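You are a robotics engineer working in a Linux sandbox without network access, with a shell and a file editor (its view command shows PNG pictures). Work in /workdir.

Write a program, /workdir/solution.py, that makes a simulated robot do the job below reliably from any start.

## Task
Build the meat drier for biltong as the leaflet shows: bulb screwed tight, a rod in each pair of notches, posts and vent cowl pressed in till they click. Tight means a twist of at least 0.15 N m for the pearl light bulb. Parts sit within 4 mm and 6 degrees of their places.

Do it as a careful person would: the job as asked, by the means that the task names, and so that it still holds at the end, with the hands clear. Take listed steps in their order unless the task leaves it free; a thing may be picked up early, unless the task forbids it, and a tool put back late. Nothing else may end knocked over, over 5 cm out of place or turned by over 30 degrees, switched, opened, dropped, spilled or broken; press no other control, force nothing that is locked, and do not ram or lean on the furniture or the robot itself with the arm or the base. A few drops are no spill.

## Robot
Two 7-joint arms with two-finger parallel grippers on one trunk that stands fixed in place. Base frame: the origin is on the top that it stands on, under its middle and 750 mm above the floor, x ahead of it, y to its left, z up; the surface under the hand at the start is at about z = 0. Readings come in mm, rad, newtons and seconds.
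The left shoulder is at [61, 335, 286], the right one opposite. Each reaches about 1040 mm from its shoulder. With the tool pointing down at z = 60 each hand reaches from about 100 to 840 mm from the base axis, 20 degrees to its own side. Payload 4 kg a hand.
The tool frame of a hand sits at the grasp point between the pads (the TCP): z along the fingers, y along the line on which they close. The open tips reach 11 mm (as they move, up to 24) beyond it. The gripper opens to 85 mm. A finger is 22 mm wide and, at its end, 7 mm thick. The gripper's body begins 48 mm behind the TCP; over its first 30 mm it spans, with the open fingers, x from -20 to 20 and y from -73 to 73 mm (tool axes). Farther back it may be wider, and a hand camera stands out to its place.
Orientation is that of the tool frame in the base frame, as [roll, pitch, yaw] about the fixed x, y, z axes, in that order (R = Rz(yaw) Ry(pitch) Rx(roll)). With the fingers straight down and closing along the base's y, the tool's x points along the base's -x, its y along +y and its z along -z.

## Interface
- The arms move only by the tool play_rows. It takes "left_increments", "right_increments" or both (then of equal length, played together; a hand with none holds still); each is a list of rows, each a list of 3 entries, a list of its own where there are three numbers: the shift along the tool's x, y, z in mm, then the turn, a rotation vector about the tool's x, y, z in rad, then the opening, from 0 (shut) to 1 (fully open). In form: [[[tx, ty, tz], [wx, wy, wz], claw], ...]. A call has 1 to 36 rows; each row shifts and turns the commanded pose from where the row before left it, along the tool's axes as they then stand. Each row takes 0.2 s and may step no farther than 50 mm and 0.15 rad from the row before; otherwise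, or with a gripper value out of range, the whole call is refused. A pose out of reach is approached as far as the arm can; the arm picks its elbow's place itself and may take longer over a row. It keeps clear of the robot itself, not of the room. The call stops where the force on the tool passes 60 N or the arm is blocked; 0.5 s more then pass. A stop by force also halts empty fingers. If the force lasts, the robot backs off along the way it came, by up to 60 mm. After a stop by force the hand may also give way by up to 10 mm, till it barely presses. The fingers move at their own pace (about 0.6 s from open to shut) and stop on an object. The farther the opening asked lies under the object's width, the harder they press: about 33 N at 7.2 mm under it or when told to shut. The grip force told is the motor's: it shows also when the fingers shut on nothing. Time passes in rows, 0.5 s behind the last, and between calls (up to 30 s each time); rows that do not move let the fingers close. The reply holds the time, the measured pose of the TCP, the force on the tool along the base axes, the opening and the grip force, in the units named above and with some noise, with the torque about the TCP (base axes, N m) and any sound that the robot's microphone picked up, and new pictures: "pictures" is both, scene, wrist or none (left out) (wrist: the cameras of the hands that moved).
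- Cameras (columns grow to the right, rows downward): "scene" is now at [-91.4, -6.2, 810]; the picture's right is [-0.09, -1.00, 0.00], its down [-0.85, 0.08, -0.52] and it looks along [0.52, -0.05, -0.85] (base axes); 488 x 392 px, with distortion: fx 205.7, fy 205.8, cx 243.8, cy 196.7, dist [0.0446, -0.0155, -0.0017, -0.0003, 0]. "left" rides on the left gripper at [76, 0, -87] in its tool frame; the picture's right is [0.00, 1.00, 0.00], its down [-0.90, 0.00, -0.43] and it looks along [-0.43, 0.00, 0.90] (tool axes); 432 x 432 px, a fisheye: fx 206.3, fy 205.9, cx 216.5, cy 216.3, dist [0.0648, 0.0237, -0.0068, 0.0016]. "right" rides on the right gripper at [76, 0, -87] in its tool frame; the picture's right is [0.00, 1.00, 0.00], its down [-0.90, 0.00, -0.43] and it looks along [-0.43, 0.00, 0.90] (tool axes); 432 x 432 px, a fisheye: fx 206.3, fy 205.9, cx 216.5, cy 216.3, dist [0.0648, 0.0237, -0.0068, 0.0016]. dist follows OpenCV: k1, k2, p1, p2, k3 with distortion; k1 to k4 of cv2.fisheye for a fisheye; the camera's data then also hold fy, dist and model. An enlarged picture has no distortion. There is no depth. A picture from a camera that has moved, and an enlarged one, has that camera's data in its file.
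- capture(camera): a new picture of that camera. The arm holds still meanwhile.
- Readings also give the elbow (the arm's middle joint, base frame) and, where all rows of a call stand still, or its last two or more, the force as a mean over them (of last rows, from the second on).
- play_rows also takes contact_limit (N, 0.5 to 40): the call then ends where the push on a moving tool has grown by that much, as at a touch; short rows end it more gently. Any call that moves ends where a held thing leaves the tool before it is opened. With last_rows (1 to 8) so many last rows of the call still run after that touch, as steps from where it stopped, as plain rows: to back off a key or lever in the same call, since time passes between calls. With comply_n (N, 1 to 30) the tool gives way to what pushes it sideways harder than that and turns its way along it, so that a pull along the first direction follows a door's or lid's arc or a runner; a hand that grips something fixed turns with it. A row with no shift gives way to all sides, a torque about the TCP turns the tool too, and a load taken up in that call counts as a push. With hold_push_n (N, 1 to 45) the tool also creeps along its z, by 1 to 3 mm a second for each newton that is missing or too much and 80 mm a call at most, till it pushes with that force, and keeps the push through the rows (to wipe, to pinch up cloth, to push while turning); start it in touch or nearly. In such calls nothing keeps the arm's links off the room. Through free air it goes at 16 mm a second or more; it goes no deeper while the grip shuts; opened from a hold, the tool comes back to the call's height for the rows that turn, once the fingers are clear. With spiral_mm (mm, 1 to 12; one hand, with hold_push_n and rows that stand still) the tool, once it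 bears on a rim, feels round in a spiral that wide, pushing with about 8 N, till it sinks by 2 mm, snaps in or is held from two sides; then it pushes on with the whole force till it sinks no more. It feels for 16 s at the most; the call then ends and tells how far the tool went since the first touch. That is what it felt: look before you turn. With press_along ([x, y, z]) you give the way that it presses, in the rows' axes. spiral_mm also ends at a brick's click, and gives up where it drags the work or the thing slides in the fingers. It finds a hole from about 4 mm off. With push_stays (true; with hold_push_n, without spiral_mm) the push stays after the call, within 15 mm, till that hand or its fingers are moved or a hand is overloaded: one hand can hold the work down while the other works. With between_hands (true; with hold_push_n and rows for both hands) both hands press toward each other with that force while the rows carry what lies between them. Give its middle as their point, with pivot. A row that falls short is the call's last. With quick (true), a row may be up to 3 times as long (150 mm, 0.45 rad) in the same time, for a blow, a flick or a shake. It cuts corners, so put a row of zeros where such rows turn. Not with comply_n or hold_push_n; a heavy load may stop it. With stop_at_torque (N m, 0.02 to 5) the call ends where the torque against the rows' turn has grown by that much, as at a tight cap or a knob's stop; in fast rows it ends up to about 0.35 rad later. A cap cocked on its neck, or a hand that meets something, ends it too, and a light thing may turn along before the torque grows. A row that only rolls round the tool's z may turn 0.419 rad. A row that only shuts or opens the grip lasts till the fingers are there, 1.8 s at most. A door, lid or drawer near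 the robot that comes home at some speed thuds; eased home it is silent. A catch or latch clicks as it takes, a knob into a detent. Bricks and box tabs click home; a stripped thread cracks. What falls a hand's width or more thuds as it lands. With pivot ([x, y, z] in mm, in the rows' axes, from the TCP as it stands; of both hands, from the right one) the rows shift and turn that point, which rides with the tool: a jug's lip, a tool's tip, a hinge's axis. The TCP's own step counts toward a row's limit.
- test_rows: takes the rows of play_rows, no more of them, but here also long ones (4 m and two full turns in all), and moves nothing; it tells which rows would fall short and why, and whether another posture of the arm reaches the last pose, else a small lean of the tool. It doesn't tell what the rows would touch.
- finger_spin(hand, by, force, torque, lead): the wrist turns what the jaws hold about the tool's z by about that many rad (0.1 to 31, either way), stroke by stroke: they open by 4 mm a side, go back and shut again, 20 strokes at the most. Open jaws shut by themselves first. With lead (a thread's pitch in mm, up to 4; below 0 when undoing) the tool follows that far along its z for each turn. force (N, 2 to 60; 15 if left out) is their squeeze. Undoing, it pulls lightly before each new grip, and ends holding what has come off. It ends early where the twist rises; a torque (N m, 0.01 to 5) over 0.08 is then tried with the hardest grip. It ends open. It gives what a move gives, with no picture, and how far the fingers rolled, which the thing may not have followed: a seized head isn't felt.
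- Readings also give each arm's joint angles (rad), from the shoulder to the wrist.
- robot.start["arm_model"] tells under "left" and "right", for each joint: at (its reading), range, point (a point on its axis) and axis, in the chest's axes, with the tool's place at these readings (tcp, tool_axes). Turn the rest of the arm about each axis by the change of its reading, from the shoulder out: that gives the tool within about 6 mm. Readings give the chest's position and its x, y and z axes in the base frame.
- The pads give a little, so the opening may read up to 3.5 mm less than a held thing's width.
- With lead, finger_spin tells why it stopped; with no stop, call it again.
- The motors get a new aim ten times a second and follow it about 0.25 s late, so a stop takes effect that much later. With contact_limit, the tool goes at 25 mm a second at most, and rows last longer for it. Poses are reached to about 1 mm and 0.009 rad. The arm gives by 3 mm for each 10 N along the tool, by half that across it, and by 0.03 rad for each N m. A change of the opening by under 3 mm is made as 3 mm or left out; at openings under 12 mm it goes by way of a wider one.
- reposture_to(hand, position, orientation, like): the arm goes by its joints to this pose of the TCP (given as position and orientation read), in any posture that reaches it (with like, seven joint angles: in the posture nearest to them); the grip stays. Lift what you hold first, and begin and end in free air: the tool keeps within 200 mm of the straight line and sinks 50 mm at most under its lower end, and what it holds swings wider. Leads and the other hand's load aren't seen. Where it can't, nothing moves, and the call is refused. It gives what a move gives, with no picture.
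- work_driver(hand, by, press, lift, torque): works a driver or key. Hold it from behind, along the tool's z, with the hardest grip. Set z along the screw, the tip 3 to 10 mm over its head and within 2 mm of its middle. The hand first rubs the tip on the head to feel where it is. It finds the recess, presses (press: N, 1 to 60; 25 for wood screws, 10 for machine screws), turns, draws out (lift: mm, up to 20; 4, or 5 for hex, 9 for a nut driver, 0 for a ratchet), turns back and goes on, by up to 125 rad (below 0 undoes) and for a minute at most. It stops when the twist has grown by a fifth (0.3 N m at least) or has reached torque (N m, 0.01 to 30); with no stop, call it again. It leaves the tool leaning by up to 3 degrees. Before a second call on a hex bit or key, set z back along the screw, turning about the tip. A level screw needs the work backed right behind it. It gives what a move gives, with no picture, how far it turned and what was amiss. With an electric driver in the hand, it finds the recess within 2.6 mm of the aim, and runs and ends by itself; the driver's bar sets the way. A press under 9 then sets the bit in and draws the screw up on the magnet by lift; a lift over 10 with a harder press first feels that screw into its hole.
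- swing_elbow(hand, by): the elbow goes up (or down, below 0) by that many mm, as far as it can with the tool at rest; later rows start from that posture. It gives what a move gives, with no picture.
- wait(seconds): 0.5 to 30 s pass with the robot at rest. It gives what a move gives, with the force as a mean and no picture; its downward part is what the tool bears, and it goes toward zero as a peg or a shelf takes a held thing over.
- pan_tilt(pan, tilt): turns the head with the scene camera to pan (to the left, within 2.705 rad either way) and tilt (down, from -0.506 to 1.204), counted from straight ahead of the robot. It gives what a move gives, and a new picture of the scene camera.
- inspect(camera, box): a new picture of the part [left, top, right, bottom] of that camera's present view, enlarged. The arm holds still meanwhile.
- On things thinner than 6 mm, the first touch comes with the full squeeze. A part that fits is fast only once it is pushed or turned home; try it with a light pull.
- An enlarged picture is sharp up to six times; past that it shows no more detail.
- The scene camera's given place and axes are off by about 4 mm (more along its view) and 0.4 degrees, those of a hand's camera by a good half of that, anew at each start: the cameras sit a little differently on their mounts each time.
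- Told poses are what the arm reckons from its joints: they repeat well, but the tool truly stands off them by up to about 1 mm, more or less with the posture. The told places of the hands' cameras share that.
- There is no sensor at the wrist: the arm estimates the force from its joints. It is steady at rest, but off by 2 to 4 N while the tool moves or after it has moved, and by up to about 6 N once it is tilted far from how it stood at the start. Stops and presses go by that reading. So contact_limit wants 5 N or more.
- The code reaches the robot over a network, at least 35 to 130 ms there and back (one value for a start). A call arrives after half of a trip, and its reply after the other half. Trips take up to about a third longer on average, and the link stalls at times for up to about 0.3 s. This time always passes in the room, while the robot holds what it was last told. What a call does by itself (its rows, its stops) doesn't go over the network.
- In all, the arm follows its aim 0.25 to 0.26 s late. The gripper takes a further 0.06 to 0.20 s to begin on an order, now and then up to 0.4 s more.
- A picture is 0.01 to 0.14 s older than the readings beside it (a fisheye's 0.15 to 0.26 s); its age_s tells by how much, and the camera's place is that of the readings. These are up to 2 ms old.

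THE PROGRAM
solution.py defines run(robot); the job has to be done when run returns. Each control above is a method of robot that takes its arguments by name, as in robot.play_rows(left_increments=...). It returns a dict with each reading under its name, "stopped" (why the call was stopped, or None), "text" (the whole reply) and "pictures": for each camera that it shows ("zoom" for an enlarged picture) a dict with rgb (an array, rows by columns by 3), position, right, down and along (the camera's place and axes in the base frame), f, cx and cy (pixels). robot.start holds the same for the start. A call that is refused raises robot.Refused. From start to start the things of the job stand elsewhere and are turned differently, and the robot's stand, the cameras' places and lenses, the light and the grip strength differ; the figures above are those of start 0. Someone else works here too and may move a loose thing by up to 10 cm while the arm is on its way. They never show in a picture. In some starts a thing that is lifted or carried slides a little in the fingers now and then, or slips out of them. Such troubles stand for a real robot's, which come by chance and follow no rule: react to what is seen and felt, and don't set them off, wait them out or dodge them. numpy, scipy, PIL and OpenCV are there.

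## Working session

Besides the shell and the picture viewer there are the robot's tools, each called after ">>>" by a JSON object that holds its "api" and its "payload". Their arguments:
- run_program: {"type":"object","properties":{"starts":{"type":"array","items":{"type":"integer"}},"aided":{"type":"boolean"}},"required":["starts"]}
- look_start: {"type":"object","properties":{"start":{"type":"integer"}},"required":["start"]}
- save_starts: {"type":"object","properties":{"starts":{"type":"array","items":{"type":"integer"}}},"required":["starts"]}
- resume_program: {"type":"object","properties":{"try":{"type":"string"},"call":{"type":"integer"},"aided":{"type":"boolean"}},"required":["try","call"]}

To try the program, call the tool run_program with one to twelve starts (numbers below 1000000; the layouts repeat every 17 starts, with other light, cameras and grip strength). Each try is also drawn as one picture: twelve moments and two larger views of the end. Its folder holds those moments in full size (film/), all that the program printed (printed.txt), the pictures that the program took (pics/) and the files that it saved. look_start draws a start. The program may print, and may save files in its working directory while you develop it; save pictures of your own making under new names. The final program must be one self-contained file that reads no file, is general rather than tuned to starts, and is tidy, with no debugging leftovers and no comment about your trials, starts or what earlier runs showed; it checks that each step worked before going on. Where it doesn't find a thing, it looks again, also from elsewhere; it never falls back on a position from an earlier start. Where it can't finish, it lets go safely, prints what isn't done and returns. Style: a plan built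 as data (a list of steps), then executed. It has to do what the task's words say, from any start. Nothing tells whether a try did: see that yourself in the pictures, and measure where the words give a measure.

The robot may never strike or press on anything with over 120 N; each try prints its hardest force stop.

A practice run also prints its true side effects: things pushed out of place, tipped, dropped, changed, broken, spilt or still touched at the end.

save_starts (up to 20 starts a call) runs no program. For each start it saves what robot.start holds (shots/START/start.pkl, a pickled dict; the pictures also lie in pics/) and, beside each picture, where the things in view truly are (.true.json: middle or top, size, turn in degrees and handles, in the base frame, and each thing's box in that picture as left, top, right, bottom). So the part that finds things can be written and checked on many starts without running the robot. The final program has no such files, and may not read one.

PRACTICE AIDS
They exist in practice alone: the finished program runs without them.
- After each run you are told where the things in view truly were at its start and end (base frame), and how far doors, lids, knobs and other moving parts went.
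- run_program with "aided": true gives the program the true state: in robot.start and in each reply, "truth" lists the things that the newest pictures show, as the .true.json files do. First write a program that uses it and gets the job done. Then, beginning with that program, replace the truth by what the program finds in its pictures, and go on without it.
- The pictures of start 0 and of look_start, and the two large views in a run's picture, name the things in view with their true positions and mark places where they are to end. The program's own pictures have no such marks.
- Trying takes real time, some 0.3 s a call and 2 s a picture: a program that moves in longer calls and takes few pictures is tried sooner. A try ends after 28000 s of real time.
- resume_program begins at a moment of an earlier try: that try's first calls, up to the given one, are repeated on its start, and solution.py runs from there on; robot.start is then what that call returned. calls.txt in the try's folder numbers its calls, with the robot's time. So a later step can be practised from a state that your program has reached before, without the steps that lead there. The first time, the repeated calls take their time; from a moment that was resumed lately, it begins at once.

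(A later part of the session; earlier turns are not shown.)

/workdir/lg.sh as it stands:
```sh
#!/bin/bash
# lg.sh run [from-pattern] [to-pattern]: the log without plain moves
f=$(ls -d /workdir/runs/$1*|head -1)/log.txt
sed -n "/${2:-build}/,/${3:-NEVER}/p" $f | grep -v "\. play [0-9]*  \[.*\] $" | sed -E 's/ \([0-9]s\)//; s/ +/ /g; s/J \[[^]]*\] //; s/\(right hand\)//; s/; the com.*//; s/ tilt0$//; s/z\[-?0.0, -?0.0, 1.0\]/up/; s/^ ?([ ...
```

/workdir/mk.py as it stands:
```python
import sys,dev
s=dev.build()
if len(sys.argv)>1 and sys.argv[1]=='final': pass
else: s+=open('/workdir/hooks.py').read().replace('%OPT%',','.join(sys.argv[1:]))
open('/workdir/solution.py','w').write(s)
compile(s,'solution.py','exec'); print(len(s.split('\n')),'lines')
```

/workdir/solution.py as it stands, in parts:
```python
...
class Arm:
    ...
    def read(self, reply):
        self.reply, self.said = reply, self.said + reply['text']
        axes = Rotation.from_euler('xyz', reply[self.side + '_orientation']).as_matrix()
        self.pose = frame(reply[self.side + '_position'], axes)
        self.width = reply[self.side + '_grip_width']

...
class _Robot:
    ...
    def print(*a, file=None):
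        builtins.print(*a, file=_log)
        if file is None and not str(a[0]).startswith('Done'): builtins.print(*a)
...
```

```bash
cd /workdir && cat src/g_builder.py
```

```text
# ---------------------------------------------------------------- handling the parts

@dataclass
class Step:
    """One part to build in. Poses are in the base's frame."""
    words: str
    kind: Kind
    seat: np.ndarray            # where the part ends
    entry: float                # how far above its seat it is lined up
    inside: float               # the height above its seat below which it can only be on its way in
    guide: Shape                # what it is lined up by
    fasten: str = None          # the Builder's method that makes it fast
    outside: np.ndarray = None  # for a panel, the side of the frame on which it is raised


class Builder(Seeker):
    """Picks the parts up and builds them in."""

    def way_in(self, kind, hold):
        """How far back from a grasp the finger tips are clear of the part."""
        body = apply(inverse(hold), kind.body)
        return finger_tip(kind.gap) + 12 - body[abs(body[:, 0]) < 25, 2].min()

    def grasp_costs(self, part, pose, holds, relief, lift=0):
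        """What it costs to hold a part at a pose, for each of some grasps and each turn that leaves it the same."""
        kind = part.kind
        costs, yaws = np.full((2, len(holds), len(kind.alike)), np.inf)
        for row, hold in enumerate(holds):
            back = shift(0, 0, -self.way_in(kind, hold))
            for column, same in enumerate(kind.alike):
                tool = pose @ same @ hold
                cost = 0
                for hand, opening in ((tool, kind.gap), (tool, kind.width), (tool @ back, kind.gap),
                                      (moved(tool, Z * lift), kind.width)):
                    cost = cost if cost == np.inf else max(cost, self.room(relief, hand, opening))
                if cost < np.inf:
                    yaws[row, column], lean = self.arm.split(tool)
                    costs[row, column] = cost + lean @ lean / 1600 + 4 * abs(tool[2, 1])
        rank = np.sqrt(np.arange(len(holds)) / len(holds))
        return costs + rank[:, None], np.where(costs < np.inf, yaws, 0)

    def choose(self, taking, setting):
        """The cheapest grasp with the turns at which the part is taken and set, given the costs of both."""
        (first, first_yaws), (last, last_yaws) = taking, setting
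        now = self.arm.split(self.arm.aim)[0]
        total = ((first + abs(first_yaws - now) / 900)[:, :, None] + last[:, None]
                 + abs(first_yaws[:, :, None] - last_yaws[:, None]) / 200)
        return total.min(), *np.unravel_index(total.argmin(), total.shape)

    def pick(self, part, hold):
        kind = part.kind
        back = shift(0, 0, -self.way_in(kind, hold))
        self.travel(part.pose @ hold @ back)
        self.move(opening=kind.gap, rest=2)
        tilt = min(3, 60 / kind.shape.radius)
        pose, match = self.fit(part, [self.take(self.in_view(part))], (2, 2, .3, tilt, tilt, 0 if kind.round and
                                                                       part.pose[2, 2] > .9 else tilt))
        if match > kind.sure * .7:
            part.pose = pose
        elif not part.hidden:
            part.hidden = True
            raise Trouble(f'the {kind.name} does not show where it was')
        part.hidden, tool = False, part.pose @ hold
        self.place_tool(tool @ back, Z * -back[2, 3])
        if self.move(self.arm.aim @ inverse(back), step=6, contact_limit=10):
            self.move(self.arm.aim @ back)
            raise Trouble(f'the fingers met something on their way to the {kind.name}')
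        self.move(opening=max(kind.width - 8, 0), rest=1)
        if abs(self.arm.width - kind.width) > min(3.5, kind.width / 2):
            self.move(opening=kind.gap, rest=1)
            self.move(self.arm.aim @ back)
            raise Trouble(f'the fingers did not close on the {kind.name}')
        off = inverse(self.arm.pose) @ tool
        self.held, self.grip_width, self.source = part, self.arm.width, part.pose
        self.grip = moved(turn(Y * turn_of(off)[1]), off[:3, 3] * (1, 0, 1)) @ inverse(hold)
        self.first_grip, part.pose = self.grip, self.arm.pose @ self.grip

    def in_view(self, part, margin=8):
        """The corners of a box round a part."""
        return apply(part.pose, corners(part.kind.body.min(0) - margin, part.kind.body.max(0) + margin))

    def place_tool(self, goal, point):
        """Goes to a pose, and makes up for the arm's coarse steps so that a point in the tool frame is right."""
        if self.move(goal, step=20, rest=1, contact_limit=20):
            raise Trouble('something is in the way')
        for _ in range(3):
            miss = apply(goal, point) - apply(self.arm.pose, point)
            if abs(miss[:2]).max() < .55:
                break
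            self.move(moved(self.arm.aim, miss * (1, 1, 0)), rest=1)

    def between_pads(self, grip):
        """Whether the held part would touch both pads if it sat in the fingers like that."""
        x, y, z = apply(grip, self.held.kind.body).T
        y = y[(abs(x) < 12) & (z > -15) & (z < 25)]
        return len(y) > 0 and max(abs(y.max() - self.arm.width / 2), abs(y.min() + self.arm.width / 2)) < 2.5

    def pane_depth(self):
        """How far behind the TCP a held pane's edge is, by how wide its tint shows in front of the grey pads."""
        rays = apply(self.arm.pose, lattice(spread(29, 42, .25), np.arange(-6, 6, .04), [-33]))
        picture = self.take(rays)
        red, green, _ = picture.at(cv2.GaussianBlur(picture.rgb, (0, 0), 1), picture.project(rays)).T + 10
        tint = np.median(np.log(green / red).reshape(-1, 300), axis=0)
        band = np.flatnonzero(tint > np.percentile(tint, 35) + .035)
        return 84 - 54 * 3 / (np.ptp(band) * .04) if len(band) > 25 else np.inf

    def likelier(self, pictures, fit, other):
        """Of two fits of the held part, the first, unless the other is clearly better and between the pads."""
        shape, (pose, match), (rival, better) = self.held.kind.shape, fit, other
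        needed = max(1.15 * evidence(shape, pose, pictures) + 30, 20)
        clear = better > match + .12 or better > match - .08 and evidence(shape, rival, pictures) > needed
        return other if clear and self.between_pads(inverse(self.arm.pose) @ rival) else fit

    def look_at_grip(self, pictures=(), doubt=1):
        """How the held part now sits in the fingers, as the cameras show it."""
        part, tool, shape = self.held, self.arm.pose, self.held.kind.shape
        pictures = [*pictures, self.take(self.in_view(part)), self.take(self.in_view(part, 25), 'scene')]
        first = part.pose
        if part.kind is PANE_KIND:
            pictures.append(self.close_up(apply(part.pose, part.kind.body), 11))
            drop = -apply(self.grip, Z * PANEL_HEIGHT)[2] - self.pane_depth()
            first = moved(first, tool[:3, 2] * min(drop, 35)) if drop > 8 else first
        pivot, roll = tool @ shift(0, 0, 8), 2 if part.kind is BULB_KIND else .2
        tilt = min(15, 30000 / shape.radius ** 2) * doubt
        near, wide = (.7 * doubt, .4, doubt, roll, tilt / 5, roll), (2, .4, 8, roll, min(tilt, 20), roll)
        fit = self.likelier(pictures, self.fit(part, pictures, near, first, pivot),
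                            self.fit(part, pictures, wide, moved(first, -Z * 8), pivot))
        level = moved(fit[0], tool[:3, 2] * ((part.pose - fit[0])[:3, 3] @ tool[:3, 2]))
        axis = level[:3, 2] if level[2, 2] > .9 else Z
        dropped = max((moved(level, -axis * by) for by in spread(0, 51, .75)),
                      key=lambda guess: evidence(shape, guess, pictures))
        fit = self.likelier(pictures, fit, self.fit(part, pictures, near, dropped, pivot))
        if fit[1] < part.kind.sure:
            swung = max((pivot @ turn(Y * pitch) @ shift(0, 0, drop) @ inverse(pivot) @ first
                         for pitch in both_ways(3, 45) for drop in (0, 20, 40)),
                        key=lambda guess: rate(shape, guess, pictures, 3)[0])
            fit = self.likelier(pictures, fit, self.fit(part, pictures, (3, .4, 8, 3, 2, 1), swung, pivot))
        pose, match = fit
        return inverse(tool) @ (pose if match > part.kind.sure / 2 else first)

    def take_up(self, grip):
        self.grip, self.held.pose = grip, self.arm.pose @ grip

    def has_slid(self, doubt=1):
        """Looks at the held part; if it has slid in the fingers, takes up how it now sits."""
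        grip, body = self.look_at_grip((), doubt), self.held.kind.body
        slid = np.linalg.norm(apply(grip, body) - apply(self.grip, body), axis=1).max() > 6
        if slid:
            self.take_up(grip)
        return slid

    def is_over(self, pose):
        return np.linalg.norm(offset(self.held.kind, self.held.pose, pose)[0][:2]) < 8

    def carry(self, goal):
        """Takes the held part to a pose, low and slowly, and looks at it on the way.

        After a touch it backs off, and goes on higher unless the part is seen to hang lower."""
        part, relief, clearance = self.held, self.relief(), 13
        for _ in range(8):
            cloud = np.vstack([hand_points(round(part.kind.width)), apply(self.grip, part.kind.body[::3])])
            legs = route(self.arm, relief, self.board.pose, cloud, goal @ inverse(self.grip), clearance, True)
            for leg in legs:
                if self.move(*leg, step=20, arc=6, rest=1, contact_limit=10):
                    self.move(moved(self.arm.behind, Z * 8), step=10, rest=1, contact_limit=15)
                    clearance += 0 if self.has_slid(3) else 14
                    break
                if leg is legs[-1]:
                    return
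                if self.has_slid():
                    break
            if self.is_over(self.source) and self.grip[2, 3] > self.first_grip[2, 3] + 10:
                raise Trouble(f'the {part.kind.name} has slid in the fingers')
        raise Trouble(f'the {part.kind.name} does not get through')

    def bring(self, step, seat):
        """Takes the held part to above its seat. A panel goes up outside the frame, leaning towards it."""
        part, above = self.held, moved(seat, Z * step.entry)
        if self.is_over(seat):
            self.move(moved(self.arm.aim, Z * (above[2, 3] - part.pose[2, 3])), step=15)
        elif step.outside is None:
            self.carry(above)
        else:
            outside = self.base.pose[:3, :3] @ step.outside
            self.carry(moved(seat, 35 * outside + 10 * Z))
            self.has_slid()
            leaning = frame(seat[:3, 3] + 35 * outside, (turn(np.cross(outside, Z) * 5) @ seat)[:3, :3])
            for height in (10, step.entry + 5):
                self.move(moved(leaning, Z * height) @ inverse(self.grip), step=25, rest=1)
            if self.has_slid():
                self.move(moved(leaning, Z * height) @ inverse(self.grip), step=25)
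            self.move(above @ inverse(self.grip), step=25, rest=1)

    def locate_base(self, guide, pictures, guess=None):
        """Refines the base's pose by a shape in its frame, and with it those of the parts that are built in."""
        old, shifts = self.base.pose, lattice(spread(-8, 8, 1), spread(-8, 8, 1), [0])
        guess = old if guess is None else guess
        guess = moved(guess, Z * (BASE_LEVEL - guess[2, 3]))
        self.shade(pictures, self.base)
        scores = rate(guide, guess, pictures, .7, shifts=shifts, count=200) - .008 * np.linalg.norm(shifts, axis=1)
        guess = moved(guess, shifts[scores.argmax()])
        pose, match = self.fit(self.base, pictures, (1, 1, .5, 0, 0, .8), guess, shape=guide)
        if match > .3:
            self.base.pose = pose
            for thing in self.things:
                if thing.seat is not None:
                    thing.pose = pose @ inverse(old) @ thing.pose
        return match > .3

    def base_has_moved(self):
        """Looks round the base's place with the scene camera, and takes up where it is if it has been moved."""
        old = self.base.pose
        pictures = [self.take(apply(old, oblong(*np.add(BASE_HALF, 110), 0)), 'scene')]
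        self.shade(pictures, self.base)
        places = apply(old, lattice(spread(-110, 110, 4), spread(-110, 110, 4), [0]))
        attitudes = [upright((0, 0, 0), heading(old) + yaw) for yaw in spread(-48, 48, 4)]
        there = self.fit(self.base, pictures, (2, 2, 0, 0, 0, 1))[1]
        for guess in scan(BASE, pictures, places, attitudes, 2, 30):
            pose, match = self.fit(self.base, pictures, (3, 3, 0, 0, 0, 2), guess)
            if match > max(there + .15, BASE_KIND.sure):
                return self.locate_base(BASE, pictures, pose)
        return False

    def line_up(self, step, same, doubt):
        """Holds the part right above its seat, as the cameras show both."""
        part = self.held
        heights = apply(step.seat @ same, part.kind.body)[:, 2]
        lowest = part.kind.body[heights < heights.min() + 6]
        pictures = [self.close_up(apply(part.pose, lowest), 16)]
        if step.guide:
            pictures.append(self.take(apply(self.base.pose, step.guide.marks[:, 0])))
            if not self.locate_base(step.guide, pictures) and step.guide is BASE and self.base_has_moved():
                raise Trouble('the base has been moved')
        self.take_up(self.look_at_grip(pictures, doubt))
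        above = moved(self.base.pose @ step.seat @ same, Z * step.entry)
        self.place_tool(above @ inverse(self.grip), apply(self.grip, lowest.mean(0)))

    def height(self, step):
        """How far the held part is above its seat."""
        return offset(step.kind, self.held.pose, self.base.pose @ step.seat)[0][2]

    def insert(self, step, same):
        """Lowers the held part into its seat until it touches, and lines it up anew where it touches too soon."""
        for attempt in range(5):
            self.line_up(step, same, 1 + attempt)
            self.arm.said = ''
            for end, pace, limit in ((step.entry - 25, 3, 7), (15, 8, 15), (-12, 3, 9)):
                way = self.height(step) - max(end, -12)
                if way > 0 and self.move(moved(self.arm.aim, -Z * way), step=pace, contact_limit=limit):
                    break
            if self.height(step) < step.inside or step.fasten == 'press' and self.clicked:
                if not step.fasten and self.height(step) > 2:
                    self.move(rest=4, hold_push_n=10, press_along=(-self.arm.pose[2, :3]).tolist())
                return
            self.move(moved(self.arm.aim, Z * (step.entry - self.height(step))), step=10, rest=1)
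        raise Trouble(f'the {step.kind.name} does not go in')

    @property
    def clicked(self):
        return 'snap' in self.arm.said or 'click' in self.arm.said

    def press(self, step):
        self.move(rest=9, hold_push_n=25)
        return self.clicked

    def push_home(self, part):
        """Presses on a part's top with the shut fingers; returns whether it has clicked."""
        top = apply(part.pose, Z * part.kind.body[:, 2].max())
        relief, now = self.relief(part), self.arm.split(self.arm.aim)[0]
        above = min((hand_pose(top + Z * (finger_tip(0) + 12), now + yaw) for yaw in [0] + both_ways(45, 180)),
                    key=lambda pose: self.room(relief, moved(pose, -Z * 20), 0))
        self.move(opening=0, rest=1)
        self.travel(above)
        if self.move(moved(above, -Z * 20), step=3, contact_limit=7):
            self.move(rest=9, hold_push_n=35)
        self.move(above, step=15)
        return self.clicked

    def screw(self, step):
        part, self.held = self.held, None
        for _ in range(3):
            self.arm.call('finger_spin', by=20, force=15, torque=.25, lead=3.6)
            if self.arm.reply['stopped'] or 'torque asked for' in self.arm.reply['text']:
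                break
        self.held, part.pose = part, self.arm.pose @ self.grip
        return 'torque asked for' in self.arm.reply['text']

    def release(self):
        part, self.held = self.held, None
        self.move(opening=part.kind.gap, rest=1)
        self.move(self.arm.aim @ shift(0, 0, -self.way_in(part.kind, inverse(self.grip))), step=20)

    def lower(self, most):
        """Lowers the held part until it touches, and lets go of it there."""
        self.move(moved(self.arm.aim, -Z * most), step=4, contact_limit=7)
        self.release()

    def set_down(self, goal):
        """Puts the held part down at a pose."""
        if not self.is_over(goal):
            self.carry(moved(goal, Z * 30))
            self.take_up(self.look_at_grip())
        height = offset(self.held.kind, self.held.pose, goal)[0][2]
        goal = nearest_alike(self.held.kind, goal, self.held.pose)
        self.place_tool(moved(goal, Z * height) @ inverse(self.grip), self.grip[:3, 3])
        self.lower(height + 15)

    def put_aside(self, thing):
        """Moves a thing to a roomy spot on the board; returns whether there is a way to."""
        kind, relief = thing.kind, self.relief(thing)
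        taking = self.grasp_costs(thing, thing.pose, kind.grasps, relief, 25)
        for spot in relief.clearings(self.board.pose, thing.middle)[:3 * bool(taking[0].min() < np.inf)]:
            goals = [upright(spot, yaw) @ shift(*-thing.middle[:2], -apply(thing.pose, kind.body)[:, 2].min())
                     @ thing.pose for yaw in (0, 90, 180, 270)]
            choices = [self.choose(taking, self.grasp_costs(thing, goal, kind.grasps, relief, 15)) for goal in goals]
            (cost, index, first, last), goal = min(zip(choices, goals), key=lambda pair: pair[0][0])
            if cost < np.inf:
                thing.pose = thing.pose @ kind.alike[first]
                self.pick(thing, kind.grasps[index])
                self.set_down(goal @ kind.alike[last])
                return True
        return False

    def make_room(self, part):
        """Moves a part that can't be taken to its seat from where it lies, or else a loose part next to it."""
        loose = [thing for thing in self.things if thing.seat is None and thing is not part
                 and thing.kind in (GUARD_KIND, COWL_KIND, LID_KIND)]
        gaps = {thing: np.linalg.norm(apply(thing.pose, thing.kind.body) - part.middle, axis=1).min() for thing in loose}
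        for thing in [part] + sorted((thing for thing in loose if gaps[thing] < 120), key=gaps.get):
            if thing is not part and not self.confirm(thing):
                self.seek(thing)
            if self.put_aside(thing):
                return
        raise Trouble(f'the hand has no room at the {part.kind.name}')

    def handle(self, step, part, resting):
        """Takes a part from where it is to its seat and makes it fast if the grasp allows; returns whether it is."""
        kind, seat, relief = part.kind, self.base.pose @ step.seat, self.relief(part)
        holds = kind.grasps[:1] if resting else kind.grasps
        setting = self.grasp_costs(part, seat, holds, relief, step.entry)
        cost, index, first, last = self.choose(self.grasp_costs(part, part.pose, holds, relief, 25), setting)
        if cost == np.inf:
            return self.make_room(part)
        part.pose = part.pose @ kind.alike[first]
        self.pick(part, holds[index])
        if not resting:
            self.bring(step, seat @ kind.alike[last])
            self.insert(step, kind.alike[last])
        fast = step.fasten and angle(self.arm.pose[:3, 2], -Z) < 4 and getattr(self, step.fasten)(step)
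        self.take_up(inverse(self.arm.pose) @ moved(part.pose, Z * max(-self.height(step), 0)))
        self.release()
        return fast

    def standing(self, step, part):
        """How far above its end place a part stands in its seat, by the last pictures; infinite if it isn't in it."""
        if np.linalg.norm(offset(part.kind, part.pose, self.base.pose @ step.seat)[0]) > 40:
            return np.inf
        free = quality(part.kind.shape, part.pose, self.pictures)
        if step.guide:
            self.locate_base(step.guide, self.pictures)
        seat = nearest_alike(part.kind, self.base.pose @ step.seat, part.pose)
        fits = [self.fit(part, self.pictures, (1.5, 1.5, 1, .4, .4, .4), moved(seat, Z * rise))
                for rise in (0, max(offset(part.kind, part.pose, seat)[0][2], 6))]
        pose, match = fits[int(fits[1][1] * .9 > fits[0][1])]
        miss, _ = offset(part.kind, pose, seat)
        if match < .8 * free or np.linalg.norm(miss[:2]) > 3.5:
            return np.inf
        part.pose = pose
        return miss[2]

    def build(self, step):
        """Does one step, over again where it goes wrong, until the part is seen in its seat."""
        part = next(thing for thing in self.things if thing.kind is step.kind and thing.seat is None)
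        fast, self.arm.said = False, ''
        for attempt in range(9):
            try:
                if not self.confirm(part, attempt > 0):
                    self.base_has_moved()
                    self.seek(part)
                height = self.standing(step, part)
                if (fast or not step.fasten) and height < 3:
                    part.seat = step.seat
                    return
                fast, resting = False, step.fasten and height < step.inside
                if resting and step.fasten == 'press':
                    fast = self.push_home(part)
                else:
                    fast = self.handle(step, part, resting)
            except Trouble as trouble:
                print(f'{step.words}: {trouble}')
                self.recover()
        raise Lost(f'the {part.kind.name} could not be built in')

    def recover(self):
        """Puts what is held back, or else down where it is, and draws the hand back."""
        for _ in range(2):
            with suppress(Trouble):
                if self.held:
                    self.has_slid(2)
                    return self.set_down(self.source)
        with suppress(Trouble):
            if self.held:
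                return self.lower(self.hovering(self.held.kind, self.held.pose) + 15)
        self.move(self.arm.aim @ shift(0, 0, -60), step=10, contact_limit=15)

    def clear_off(self):
        """Leaves the hand empty and well above everything."""
        if self.held:
            self.recover()
        self.move(moved(self.arm.aim, Z * max(400 - self.arm.aim[2, 3], 0)), step=20, contact_limit=15)
```

```bash
cd /workdir && ./lg.sh 039_start66 "= 10 " "= 13 " | cut -c1-220 | head -90; cat dev.py
```

```text
479 > build ==================== 10 lay rod 1 in its notches real 904s
483 < fit #288 ROD q0.63 [ -0.9 -59.3 27.8] z[1.0, -0.0, -0.0] h-199.6 ERR[-1.3 0.9 -0.2] tilt15
483 < choose [3.0, 3.0, 27.0, 25.0]
483 > pick 
487 < fit #289 ROD q0.66 [ -1.1 -59.7 27.8] z[-1.0, -0.0, -0.0] h-89.9 ERR[-1.5 0.5 -0.2] tilt15
488 . play 2 {'cl': 20} [-37.2 -70.4 67.7] w18.0 F [-1, 1, 0] 
490 . play 4 {'cl': 10} [-36.1 -65.3 48.9] w18.0 F [0, 1, 0] 
lay rod 1 in its notches: the fingers did not close on the rod
493 > recover 
494 . play 6 {'cl': 15} [-35.2 -86. 125.6] w18.0 F [0, 0, 0] 
498 < fit #290 ROD q0.65 [ -0.9 -59.1 25.8] z[-1.0, 0.0, -0.0] h-90.6 ERR[-1.3 1.1 -2.2] tilt45
498 < fit #291 ROD q0.54 [ -0.6 -60.1 16.1] z[-1.0, -0.0, -0.03] h-95.1 ERR[ -1. 0.2 -11.9] tilt45
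498 < choose [2.9, 3.0, 22.0, 25.0]
498 > pick 
501 < fit #292 ROD q0.68 [ -0.8 -58.8 25.7] z[-1.0, -0.0, -0.01] h-92.0 ERR[-1.2 1.4 -2.3] tilt45
502 . play 2 {'cl': 20} [-36.5 -69.3 64.2] w18.0 F [-1, 0, 0] 
503 . play 4 {'cl': 10} [-35.9 -64.1 45.5] w18.0 F [-1, 1, -1] 
504 > bring 
505 . play 13 {'cl': 10} [-35.1 -63.9 276.5] w8.1 F [-1, 0, 0] 
507 < fit #293 ROD q0.60 [ -0.6 -59.3 259. ] z[-1.0, 0.0, -0.0] h-90.8 ERR[-1. 0.9 -1. ] tilt45
507 < fit #294 ROD q0.58 [ -1.5 -60.1 257.9] z[-1.0, -0.0, -0.0] h-90.6 ERR[-2. 0.1 -2.1] tilt45
507 < fit #295 ROD q0.17 [ -0.5 -59. 221.6] z[-1.0, -0.0, -0.0] h-91.0 ERR[ -0.9 1.2 -38.4] tilt45
507 < look_at_grip check_grip grip [-34.3 -0. 18.4] [-0. 0.4 -0.2] ERR[-1. 0.9 -1. ] tilt45
508 . play 14 {'cl': 10} [-35.2 35.4 269.1] w8.1 F [0, 1, 1] 
508 > insert 
510 < fit #296 FRAME q0.54 [-1. 65.4 40.5] up h-0.0 ERR[-1.4 1.2 14.5]
512 < fit #297 ROD q0.57 [ -0.9 35.5 250.4] z[-1.0, 0.0, -0.0] h-126.2 ERR[-1.4 1. -0.6] tilt30
512 < fit #298 ROD q0.61 [ -2.7 35.4 250.9] z[-1.0, 0.0, 0.01] h-4.1 ERR[-3.1 0.9 -0.1] tilt30
512 < fit #299 ROD q0.61 [ -2.6 35.4 250.3] z[-1.0, 0.0, 0.01] h0.8 ERR[-3. 0.9 -0.7] tilt30
512 < look_at_grip check_grip grip [-34.3 0.3 18.6] [ 0. -0.2 -0.1] ERR[-1.4 1. -0.6] tilt30
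513 . play 2 {'cl': 20} [-35.4 35.1 266.8] w8.1 F [0, 0, 1] 
514 . play 9 {'cl': 7} [-34.9 34.8 242.3] w8.1 F [1, 0, 1] 
515 . play 6 {'cl': 9} [-35.3 34.4 235.9] w8.1 F [1, 0, 2] stopped in row 6 : TOUCH
515 < insert height -1.3
515 > release 
521 < fit #300 ROD q0.56 [ 0.1 33.7 216.9] z[-1.0, 0.0, 0.01] h-299.3 ERR[-0.4 0.6 -1.1] tilt45
521 < fit #301 ROD q0.00 [-1. 34.5 16.1] z[-1.0, 0.0, -0.0] h-255.9 ERR[ -1.4 137.2 -11.9] tilt15
521 < fit #302 FRAME q0.56 [-0.8 65. 40.1] up h-0.1 ERR[-1.2 0.8 14.1]
521 < fit #303 ROD q0.56 [ 0. 33.7 217.5] z[-1.0, -0.0, 0.0] h-159.0 ERR[-0.4 0.6 -0.5] tilt45
521 < fit #304 ROD q0.52 [ 0. 33.6 222.5] z[-1.0, -0.0, 0.0] h-208.9 ERR[-0.4 0.5 4.5] tilt45
521 < standing -0.6
521 < build DONE lay rod 1 in its notches miss [ 0.3 1.5 -0.6] tilt 0.1
Done: lay rod 1 in its notches
521 > build ==================== 11 lay rod 2 in its notches real 954s
525 < fit #305 ROD q0.60 [ -0.9 -101.5 27.9] z[1.0, 0.0, 0.02] h21.4 ERR[-1.3 1.1 -0.1] tilt15
525 < choose [0.4, 0.0, 25.0, 25.0]
525 > pick 
528 < fit #306 ROD q0.52 [ -2.5 -101.8 27.8] z[-1.0, 0.0, -0.01] h-171.2 ERR[-2.9 0.8 -0.2] tilt15
529 . play 2 {'cl': 20} [ -3.1 -101.8 67.8] w18.3 F [0, 1, 1] 
530 . play 5 {'cl': 10} [ -3. -101.7 40.6] w18.3 F [-1, 0, 1] 
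531 > bring 
532 . play 3 {'cl': 10} [ -3.3 -102.1 61.2] w7.8 F [-1, 0, -1] 
534 < fit #307 ROD q0.47 [ -1.7 -102.1 47.1] z[-1.0, -0.0, -0.01] h-161.4 ERR[-0.7 0.6 -0.9] tilt15
534 < fit #308 ROD q0.48 [ -1.6 -102.2 47. ] z[-1.0, 0.0, -0.0] h-136.4 ERR[-0.7 0.5 -1. ] tilt15
534 < fit #309 ROD q0.47 [ -1.7 -102.1 47.1] z[-1.0, -0.0, -0.01] h-164.6 ERR[-0.7 0.6 -0.9] tilt15
534 < look_at_grip check_grip grip [-1.3 -0. 14.1] [ 0. 0.4 -0.1] ERR[-0.7 0.6 -0.9] tilt15
535 . play 13 {'cl': 10} [ -8.5 -96.4 274.9] w7.8 F [0, -1, -1] 
537 < fit #310 ROD q0.58 [ -8.6 -96.6 260.4] z[-1.0, 0.0, 0.0] h-80.2 ERR[-3.4 0.4 -0.6] tilt15
537 < fit #311 ROD q0.58 [ -8.6 -96.7 260.4] z[-1.0, 0.0, 0.01] h-29.8 ERR[-3.4 0.3 -0.6] tilt15
537 < fit #312 ROD q0.59 [ -8.8 -96.7 260.2] z[-1.0, 0.0, 0.0] h-66.2 ERR[-3.5 0.3 -0.8] tilt15
537 < look_at_grip check_grip grip [ 0.4 -0.2 14.5] [-0. 0.8 0. ] ERR[-3.4 0.4 -0.6] tilt15
538 . play 15 {'cl': 10} [ -0.7 65.1 260.2] w7.8 F [0, 1, 1] 
538 > insert 
540 < fit #313 FRAME q0.65 [-1.1 65. 40.2] up h-0.1 ERR[-1.5 0.8 14.2]
542 < fit #314 ROD q0.46 [ 0.7 64.9 246.5] z[-1.0, -0.0, 0.01] h9.7 ERR[-1.1 0.7 -0.5] tilt15
542 < fit #315 ROD q0.46 [ 0.8 64.9 246.4] z[-1.0, -0.0, 0.01] h16.0 ERR[-1.1 0.6 -0.6] tilt15
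542 < fit #316 ROD q0.46 [ 0.8 64.9 246.5] z[-1.0, -0.0, 0.01] h8.0 ERR[-1.1 0.7 -0.5] tilt15
542 < look_at_grip check_grip grip [-1.4 -0.2 13.7] [ 0. 0.4 -0. ] ERR[-1.1 0.7 -0.5] tilt15
543 . play 2 {'cl': 20} [ -2.1 64.8 261.4] w7.8 F [0, 1, 1] 
546 . play 9 {'cl': 7} [ -2.9 65.1 237.7] w7.8 F [0, 2, 2] 
547 . play 6 {'cl': 9} [ -2.8 65.7 231.2] w7.8 F [0, 1, 2] stopped in row 5 : TOUCH
547 < insert height -0.7
547 > release 
553 < fit #317 ROD q0.52 [ -1. 65.9 218.2] z[-1.0, -0.0, 0.0] h-72.3 ERR[-0.7 1. 0.2] tilt15
553 < fit #318 ROD q0.00 [-1.3 65.6 16.5] z[-1.0, -0.0, 0.01] h-13.2 ERR[ -1. 0.6 -201.5] tilt15
553 < fit #319 FRAME q0.60 [-0.5 65.2 40.1] up h-0.1 ERR[-0.9 1. 14.1]
553 < fit #320 ROD q0.52 [ -1. 65.9 218.6] z[-1.0, 0.0, -0.0] h-298.6 ERR[-0.7 1. 0.6] tilt15
553 < fit #321 ROD q0.48 [ -1.2 66.3 223.7] z[-1.0, 0.0, 0.0] h-184.4 ERR[-0.9 1.4 5.7] tilt15
553 < standing 0.5
553 < build DONE lay rod 2 in its notches miss [-0.1 -0.8 0.5] tilt 0.1
Done: lay rod 2 in its notches
553 > build ==================== 12 lay rod 3 in its notches real 991s
557 < fit #322 ROD q0.64 [ -0.9 -143.4 27.7] z[1.0, -0.0, 0.02] h3.4 ERR[-0.6 1. -0.3] tilt15
557 < choose [1.9, 1.0, 25.0, 25.0]
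557 > pick 
560 < fit #323 ROD q0.57 [ -2.7 -143.9 27.6] z[-1.0, 0.0, -0.01] h-160.2 ERR[-2.4 0.5 -0.4] tilt15
561 . play 2 {'cl': 20} [ -3.6 -144.7 68.4] w18.3 F [0, 1, 1] 
563 . play 4 {'cl': 10} [ -3.1 -143.5 49.4] w18.3 F [1, 1, 1] 
564 > bring 
565 . play 3 {'cl': 10} [ -3. -144.5 71.2] w7.8 F [0, 1, 0] 
import sys,pickle,json,glob,os
import numpy as np, cv2
def build(files=None):
    files=files or sorted(glob.glob('/workdir/src/[a-z]_*.py'))
    return '\n\n'.join(open(f).read() for f in files)
def module():
    import types
    m=types.ModuleType('drier'); sys.modules['drier']=m
    for f in sorted(glob.glob('/workdir/src/[a-z]_*.py')): exec(compile(open(f).read(),f,'exec'),m.__dict__)
    return m
def pic(d,mount=None,hand=True):
    import drier as m
    from lib0 import Rot
    if isinstance(d,str): d=pickle.load(open(d if d.endswith('.pkl') else d+'.pkl','rb'))
    tool=d['tool'] if 'tool' in d else m.frame(d['tcp'],d['R'])
    p=m.Picture(d,np.zeros(6) if mount is None else mount,[(tool@a,h) for a,h in m.hand_boxes(d['width'])] if hand else ())
    p.tool=tool; return p
def draw(p,items,size=None,crop=None,gain=1.2):
    import drier as m
    im=np.clip(p.rgb[...,::-1]*gain,0,255).astype(np.uint8); o=np.zeros(2); k=1
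    if crop is not None:
        c,r=crop; c=p.project(np.array(c,float)); r=r*p.scale(np.array(crop[0],float)); o=c-r; k=size/(2*r)
    elif size: k=size/im.shape[1]
    if size: im=cv2.warpAffine(im,np.array([[k,0,-o[0]*k],[0,k,-o[1]*k]]),(size,size),flags=cv2.INTER_CUBIC)
    im=np.ascontiguousarray(im)
    for shape,pose in items:
        s=shape.sample(p,pose,160)
        if s is None: continue
        for q in (p.project(m.apply(pose,s[0]))-o)*k: cv2.circle(im,(int(round(q[0]*8)),int(round(q[1]*8))),7,(0,255,0),-1,cv2.LINE_AA,3)
    return im
def surveys():
    for f in sorted(glob.glob('/workdir/runs/01[67]_start*/survey.pkl')):
        D=pickle.load(open(f,'rb')); T={}
        for t in D['truth']: T.setdefault(t['name'],{})[tuple(np.round(np.array(t['centre'])/5))]=t
        yield int(f.split('start')[1].split('/')[0]),D,{k:list(v.values()) for k,v in T.items()}
```

```bash
cd /workdir && sed -n 488,495p runs/039_start66/calls.txt | cut -c1-400; ./lg.sh 039_start66 "= 12 " "= 13 " | cut -c1-200 | sed -n 8,50p; ls runs/039_start66 | grep -v '^k[0-9]' | head -40
```

```text
488 981.6 s play_rows
489 982.6 s play_rows
490 984.0 s play_rows
491 985.1 s play_rows
492 986.6 s play_rows
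493 987.4 s play_rows
494 990.4 s play_rows
495 993.3 s play_rows
564 > bring 
565 . play 3 {'cl': 10} [ -3. -144.5 71.2] w7.8 F [0, 1, 0] 
567 < fit #324 ROD q0.60 [ -1.4 -144.4 47.7] z[-1.0, 0.0, -0.01] h-135.2 ERR[-1.8 0.7 -1.3] tilt15
567 < fit #325 ROD q0.60 [ -1.3 -144.4 47.7] z[-1.0, 0.0, -0.01] h-126.9 ERR[-1.7 0.7 -1.3] tilt15
567 < fit #326 ROD q0.61 [ -1.3 -144.4 47.8] z[-1.0, 0.0, -0.0] h-118.1 ERR[-1.7 0.7 -1.2] tilt15
567 < look_at_grip check_grip grip [-1.4 -0.1 23.5] [-0. 0.1 -0.1] ERR[-1.8 0.7 -1.3] tilt15
568 . play 15 {'cl': 10} [ -7.8 -92.3 280.1] w7.8 F [0, 0, 0] 
570 < fit #327 ROD q0.65 [ -6.5 -92.4 257. ] z[-1.0, 0.0, -0.0] h-107.2 ERR[-1.3 0.4 -1. ] tilt15
570 < fit #328 ROD q0.64 [ -6.5 -92.5 256.9] z[-1.0, 0.0, -0.0] h-110.3 ERR[-1.2 0.3 -1.1] tilt15
570 < fit #329 ROD q0.65 [ -6.5 -92.4 257. ] z[-1.0, 0.0, -0.0] h-110.9 ERR[-1.2 0.3 -1. ] tilt15
570 < look_at_grip check_grip grip [-1. -0.2 23.1] [-0. 0.5 -0.2] ERR[-1.3 0.4 -1. ] tilt15
571 . play 16 {'cl': 10} [ 1. 95.2 270.3] w7.8 F [0, 1, 2] 
571 > insert 
573 < fit #330 FRAME q0.62 [-1. 65.1 40.1] up h-0.1 ERR[-1.4 0.9 14.1]
575 < fit #331 ROD q0.49 [ 1. 95.3 247.6] z[-1.0, 0.0, 0.02] h3.1 ERR[-3. 0.6 -0.4] tilt15
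575 < fit #332 ROD q0.49 [ 1. 95.3 247.8] z[-1.0, 0.0, 0.02] h5.3 ERR[-2.9 0.7 -0.2] tilt15
575 < fit #333 ROD q0.49 [ 1. 95.2 247.5] z[-1.0, 0.0, 0.02] h0.1 ERR[-3. 0.6 -0.5] tilt15
575 < look_at_grip check_grip grip [-0.1 0.1 22.7] [-0. 0.7 0. ] ERR[-3. 0.6 -0.4] tilt15
576 . play 2 {'cl': 20} [ -1.1 95.1 270.8] w7.8 F [0, 0, 1] 
577 . play 9 {'cl': 7} [ -0.7 95.6 260.1] w0.0 F [0, 1, 1] stopped in row 4 : the held thing left the tool
lay rod 3 in its notches: the rod slipped out of the fingers
577 > recover 
578 . play 6 {'cl': 15} [ -0.7 95.7 320.3] w0.0 F [-1, 1, 0] 
582 < fit #334 ROD q0.46 [ 0.8 98.6 227.2] z[-1.0, 0.0, 0.03] h34.4 ERR[-1.1 1.9 9.2] tilt165
582 < fit #335 ROD q0.00 [-0.3 95.8 16.2] z[-1.0, 0.0, -0.0] h-127.7 ERR[ -2.1 -1. -201.8] tilt165
582 < fit #336 FRAME q0.58 [-0.7 65.5 40.2] up h-0.1 ERR[-1.1 1.3 14.2]
582 < fit #337 ROD q0.54 [ 0.9 97.5 217.5] z[-1.0, -0.0, 0.0] h-171.7 ERR[-0.9 0.7 -0.5] tilt165
582 < fit #338 ROD q0.47 [ 0.7 98.6 226.5] z[-1.0, 0.0, 0.01] h-181.2 ERR[-1.1 1.9 8.5] tilt165
582 < standing -0.6
582 < build DONE lay rod 3 in its notches miss [-2.5 -0.2 -0.6] tilt 0.1
Done: lay rod 3 in its notches
582 > build ==================== 13 set the lid on the posts real 1029s
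calls.txt
film
film.png
fits.pkl
log.txt
looks.pkl
pics
printed.txt
solution.py
state00.pkl
state01.pkl
state02.pkl
state03.pkl
state04.pkl
state05.pkl
state06.pkl
state07.pkl
state08.pkl
state09.pkl
state10.pkl
state11.pkl
state12.pkl
state13.pkl
state14.pkl
```

```bash
cd /workdir && cat hooks.py | head -150; df -h /workdir | tail -1; free -g | head -2; nproc
```

```text
# ======== development hooks
import sys as _sys, time as _time, pickle as _pickle, os as _os, traceback as _tb
np.set_printoptions(precision=1, suppress=True, linewidth=200)
_OPT = dict(%OPT%)
_S = dict(calls=0, pics=0, truth={}, t=0, depth=0, t0=_time.time())
_log = None
def _say(*a):
    print(f"{_S['calls']:4d} {_S['t']:6.1f}", ' ' * _S['depth'], *a, file=_log)
_B = upright((484.7, -94.9, 0), 135)
def _uv(p): return apply(inverse(_B), p)
def _pose(p): return f"{_uv(p[:3,3])} z{np.round(inverse(_B)[:3,:3]@p[:3,2],2).tolist()} h{heading(p)-135:.1f}"
_NAMES = {'bulb':'pearl light bulb','guard':'bulb guard','post':'corner post','end panel':'end panel','pane':'clear side pane','rod':'hanging rod','lid':'drier lid','cowl':'vent cowl','base':'drier base'}
def _err(kind, pose):
    T = _S['truth'].get(_NAMES.get(kind.name))
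    if not T: return ''
    c = apply(pose, (kind.body.min(0) + kind.body.max(0)) / 2)
    t = min(T, key=lambda t: np.linalg.norm(c - t['centre']))
    return f"ERR{inverse(_B)[:3,:3]@(c - t['centre'])} tilt{t.get('tilt')}"
class _Robot:
    def __init__(s, r): s.r = r; s.start = r.start; s.Refused = r.Refused
    def __getattr__(s, n):
        def f(**k):
            _fault(k)
            r = getattr(s.r, n)(**k); _S['calls'] += 1; _S['t'] = r.get('t', _S['t'])
            if r.get('truth'):
                T = {}
                for t in r['truth']: T.setdefault(t['name'], []).append(t)
                b = _S.get('builder'); seen = _S.setdefault('seen', {})
                for name, ts in T.items():
                    for t in ts:
                        c = np.array(t['centre']); old = seen.setdefault(name, [])
                        if not any(np.linalg.norm(c - o) < 4 for o in old):
                            mine = b and _S.get('busy') and _NAMES.get(_S['busy']) == name
                            if old and not mine and len(old) >= {'corner post': 4, 'end panel': 2, 'clear side pane': 2, 'hanging rod': 3}.get(name, 1):
                                o = min(old, key=lambda o: np.linalg.norm(c - o)); _say('MOVED', name, _uv(o), '->', _uv(c))
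                            old.append(c)
                _S['truth'].update(T)
            if n not in ('capture', 'inspect'):
                text = r['text']; heard = [l for l in text.split('\n') if 'heard' in l or 'rolled' in l or 'strokes' in l or 'short' in l]
                opts = {a: b for a, b in k.items() if 'increments' not in a and a not in ('hand','position','orientation','like')}
                rows = len(k.get('right_increments', []))
                if _OPT.get('moves', 1) or r['stopped'] or heard:
                    _say('.', n[:4], rows, opts or '', _uv(r['right_position']), 'w%.1f' % r['right_grip_width'], 'F', np.round(r['right_wrist_force']).astype(int).tolist(), 'J', np.round(r['right_joint angles'], 1).tolist(), (r['stopped'] or '').replace('the force on the tool changed by as much as was asked', 'TOUCH')[:90], *heard)
            return r
        return f
def _wrap(cls, name, show=lambda s, r, *a, **k: '', before=None):
    old = getattr(cls, name)
    def new(s, *a, **k):
        if before: _say('>', name, before(s, *a, **k))
        _S['depth'] += 1; t = _time.process_time()
        try: r = old(s, *a, **k)
        finally: _S['depth'] -= 1
        x = show(s, r, *a, **k)
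        if x is not None: _say('<', name, x, '(%.0fs)' % (_time.process_time() - t))
        return r
    setattr(cls, name, new)
def _taken(s, r, *a, **k):
    _S['pics'] += 1; r.number = _S['pics']
    if _OPT.get('keep', 1):
        d = dict(r.data); d['rgb'] = cv2.imencode('.jpg', d['rgb'], [cv2.IMWRITE_JPEG_QUALITY, 95])[1]
        _pickle.dump(dict(data=d, mount=r.mount.copy(), boxes=r.arm_boxes, tool=s.arm.pose, truth=_S['truth'], things=[(t.kind.name, t.pose) for t in s.things]), open(f'k{r.number:03d}.pkl', 'wb'))
_wrap(Seeker, 'take', _taken)
def _fitted(s, r, thing, pictures, doubt, pose=None, pivot=None, shape=None):
    sn = next(n for n, v in globals().items() if v is (shape or thing.kind.shape))
    _pickle.dump(dict(call=_S['calls'], shape=sn, kind=thing.kind.name, guess=thing.pose if pose is None else pose, pose=r[0], q=r[1], doubt=doubt, pivot=pivot, pics=[p.number for p in pictures], mounts=[p.mount.copy() for p in pictures]), open('fits.pkl', 'ab'))
    _S['fits'] = _S.get('fits', 0) + 1
    return f"#{_S['fits']-1} {sn} q{r[1]:.2f} {_pose(r[0])} {_err(thing.kind, r[0])}"
_wrap(Seeker, 'fit', _fitted)
_wrap(Seeker, 'calibrate', lambda s, r, *a: f"{np.round(s.lenses['right'].mount,2).tolist()} {_pose(s.base.pose)}")
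_wrap(Seeker, 'sight_in', lambda s, r: f"{np.round(s.lenses['scene'].mount,2).tolist()}")
_wrap(Seeker, 'detect', lambda s, r, t, *a: f"{t.kind.name} {len(r)} " + (f"{_pose(r[0])} {_err(t.kind, r[0])}" if r else ''))
_wrap(Seeker, 'seek', before=lambda s, t: t.kind.name)
_wrap(Builder, 'choose', lambda s, r, *a: str(np.round(r, 1).tolist()))
def _looked(s, r, pictures=(), doubt=1):
    b = s.held.kind.body; d = np.linalg.norm(apply(r, b) - apply(s.grip, b), axis=1).max()
    _pickle.dump(dict(call=_S['calls'], kind=s.held.kind.name, tool=s.arm.pose, old=s.grip, new=r, width=s.arm.width, fit=_S['fits'] - 1, doubt=doubt, truth=_S['truth'].get(_NAMES[s.held.kind.name])), open('looks.pkl', 'ab'))
    return f"check_grip {'SLID' if d > 6 else ''} grip {r[:3,3]} {turn_of(r @ s.held.kind.grasps[0])} {_err(s.held.kind, s.arm.pose @ r)}"
_wrap(Builder, 'look_at_grip', _looked)
_go = Arm.go
def _going(s, *goals, **k):
    start = s.aim; r = _go(s, *goals, **k)
    if r and 'passed its limit' in str(r):
        _say('WAY', [(np.round(_uv(g[:3, 3])).tolist(), round(s.split(g)[0])) for g in (start,) + goals], s.reply['text'])
    return r
Arm.go = _going
_init = Builder.__init__
def _keep(s, robot): _S['builder'] = s; _init(s, robot)
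Builder.__init__ = _keep
_dice = np.random.default_rng(int(_time.time()))
def _fault(k):
    b = _S.get('builder'); rows = k.get('right_increments')
    if not (_OPT.get('faults') and b and b.held and rows and len(rows) > 1 and 'hold_push_n' not in k): return
    if b.held.kind.name not in _OPT.get('on', b.held.kind.name) or b.hovering(b.held.kind, b.held.pose) > 70: return
    if np.linalg.norm(np.sum([r[0] for r in rows], 0)) < 10 or rows[0][0][2] > 1.5 and abs(rows[0][0][0]) < .5: return
    if _dice.random() < _OPT['faults']:
        i = _dice.integers(len(rows) - 1); rows[i][2] = (b.held.kind.width + 1.5) / 85
        if _OPT.get('gape') and _S.setdefault('gapes', 0) < _OPT['gape'] and len(rows) > 10:
            _S['gapes'] += 1; i = _OPT.get('row', 4)
            for r in rows[i:i + 4]: r[2] = (b.held.kind.width + 12) / 85
        elif _OPT.get('gape'): rows[i][2] = rows[i - 1][2]; return
        _say('FAULT in row', i, 'of', len(rows))
_wrap(Builder, 'insert', lambda s, r, step, *a: f"height {s.height(step):.1f}", lambda s, *a: '')
_wrap(Builder, 'standing', lambda s, r, *a: None if r == np.inf else f'{r:.1f}')
_wrap(Builder, 'line_up', lambda s, r, a, b, d: 'again' if d > 1 else None)
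_wrap(Builder, 'press', lambda s, r, step: f"{r} height {s.height(step):.1f}")
_wrap(Builder, 'screw', lambda s, r, step: f"{r} height {s.height(step):.1f}")
_wrap(Builder, 'push_home', lambda s, r, p: f"{r}", lambda *a: '')
if _OPT.get('nopress'): Builder.press = lambda s, step: False
for _n in ('pick', 'bring', 'release', 'recover', 'put_aside'): _wrap(Builder, _n, lambda *a, **k: None, lambda *a, **k: '')
def _state(s):
    return dict(things=[(t.kind.name, t.pose, t.seat) for t in s.things], mounts={c: l.mount for c, l in s.lenses.items()}, hand_camera=s.hand_camera, lenses={c: l.data for c, l in s.lenses.items()}, aim=s.arm.aim, opening=s.arm.opening, start=s.robot.start, calls=_S['calls'])
_wrap(Builder, 'pane_depth', lambda s, r: f'{r:.0f}')
_move = Builder.move
def _moving(s, *a, **k):
    if s.held: _S['busy'] = s.held.kind.name
    return _move(s, *a, **k)
Builder.move = _moving
def _begin(s, step):
    _S['busy'] = None
    n = [p is step for p in PLAN].index(True)
    if n in _OPT.get('jolt', ()):
        c = s.base.pose[:3, 3]; J = shift(*c) @ upright(_B[:3, :3] @ (30, -70, 0), 12) @ shift(*-c)
        for t in s.things:
            if t is s.base or t.seat is not None: t.pose = J @ t.pose
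    _pickle.dump(dict(_state(s), step=n), open(f'state{n:02d}.pkl', 'wb'))
    return f"==================== {n} {step.words} real {_time.time()-_S['t0']:.0f}s"
def _built(s, r, step):
    p = [t for t in s.things if t.seat is step.seat][0]; m, t = offset(p.kind, p.pose, s.base.pose @ step.seat)
    return f"DONE {step.words} miss {m} tilt {t:.1f}"
_wrap(Builder, 'build', _built, _begin)
_run = run
def run(robot):
    global _log, print, PLAN
    _log = open('log.txt', 'w', buffering=1)
    robot = _Robot(robot)
    import builtins
    def print(*a, file=None):
        builtins.print(*a, file=_log)
        if file is None and not str(a[0]).startswith('Done'): builtins.print(*a)
    try:
        if _OPT.get('resume'):
            st = _pickle.load(open(_OPT['resume'], 'rb')); now = robot.start; robot.start = st['start']; _S['calls'] = st['calls']
            def ready(s):
                kinds = {k.name: k for k in globals().values() if isinstance(k, Kind)}
                s.things = [Thing(kinds[n], p, seat) for n, p, seat in st['things']]
                s.board, s.base = s.things[:2]; s.unseen = 0
                for c in s.lenses: s.lenses[c].mount[:] = st['mounts'][c]
                s.arm.read(robot.wait(seconds=.5)); s.arm.aim = s.arm.pose; s.arm.opening = st['opening']
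                if _OPT.get('lying'): next(t for t in s.things if t.kind is POST_KIND).pose = _B @ shift(156, -66, 49)
/dev/vda        252G  7.3G   74G   9% /
               total        used        free      shared  buff/cache   available
Mem:               3           0           3           0           0           3
2
```

```bash
cd /workdir && cp -r src src_039 && python3 mk.py final && awk 'length>120 {print FILENAME":"FNR": "length}' src/*.py; python3 -m pyflakes solution.py 2>&1 | head; python3 -m pycodestyle --max-line-length=120 solution.py 2>&1 | head; python3 - <<'E'
import ast,re,collections
s=open('solution.py').read()
t=ast.parse(s)
names=collections.Counter(re.findall(r'[A-Za-z_]\w*',s))
for n in ast.walk(t):
    if isinstance(n,(ast.FunctionDef,ast.ClassDef)) and names[n.name]<2: print('unused def',n.name)
    if isinstance(n,ast.Name) and isinstance(n.ctx,ast.Store) and names[n.id]<2: print('unused var',n.id)
    if isinstance(n,ast.Attribute) and isinstance(n.ctx,ast.Store) and names[n.attr]<2: print('unused attr',n.attr)
for f in ast.walk(t):
    if isinstance(f,ast.FunctionDef):
        st={n.id for n in ast.walk(f) if isinstance(n,ast.Name) and isinstance(n.ctx,ast.Store)}|{a.arg for a in f.args.args}
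        ld={n.id for n in ast.walk(f) if isinstance(n,ast.Name) and isinstance(n.ctx,ast.Load)}
        u=st-ld-{'_','self'}
        if u: print(f.name,u)
E
```

```text
1682 lines
src/b_shapes.py:169: 122
src/b_shapes.py:186: 125
src/c_kinds.py:102: 121
src/f_seeker.py:27: 123
src/f_seeker.py:67: 127
src/f_seeker.py:104: 121
src/g_builder.py:328: 121
python3.13: No module named pyflakes
python3.13: No module named pycodestyle
unused var hue
rate {'hue'}
press {'step'}
screw {'step'}
```

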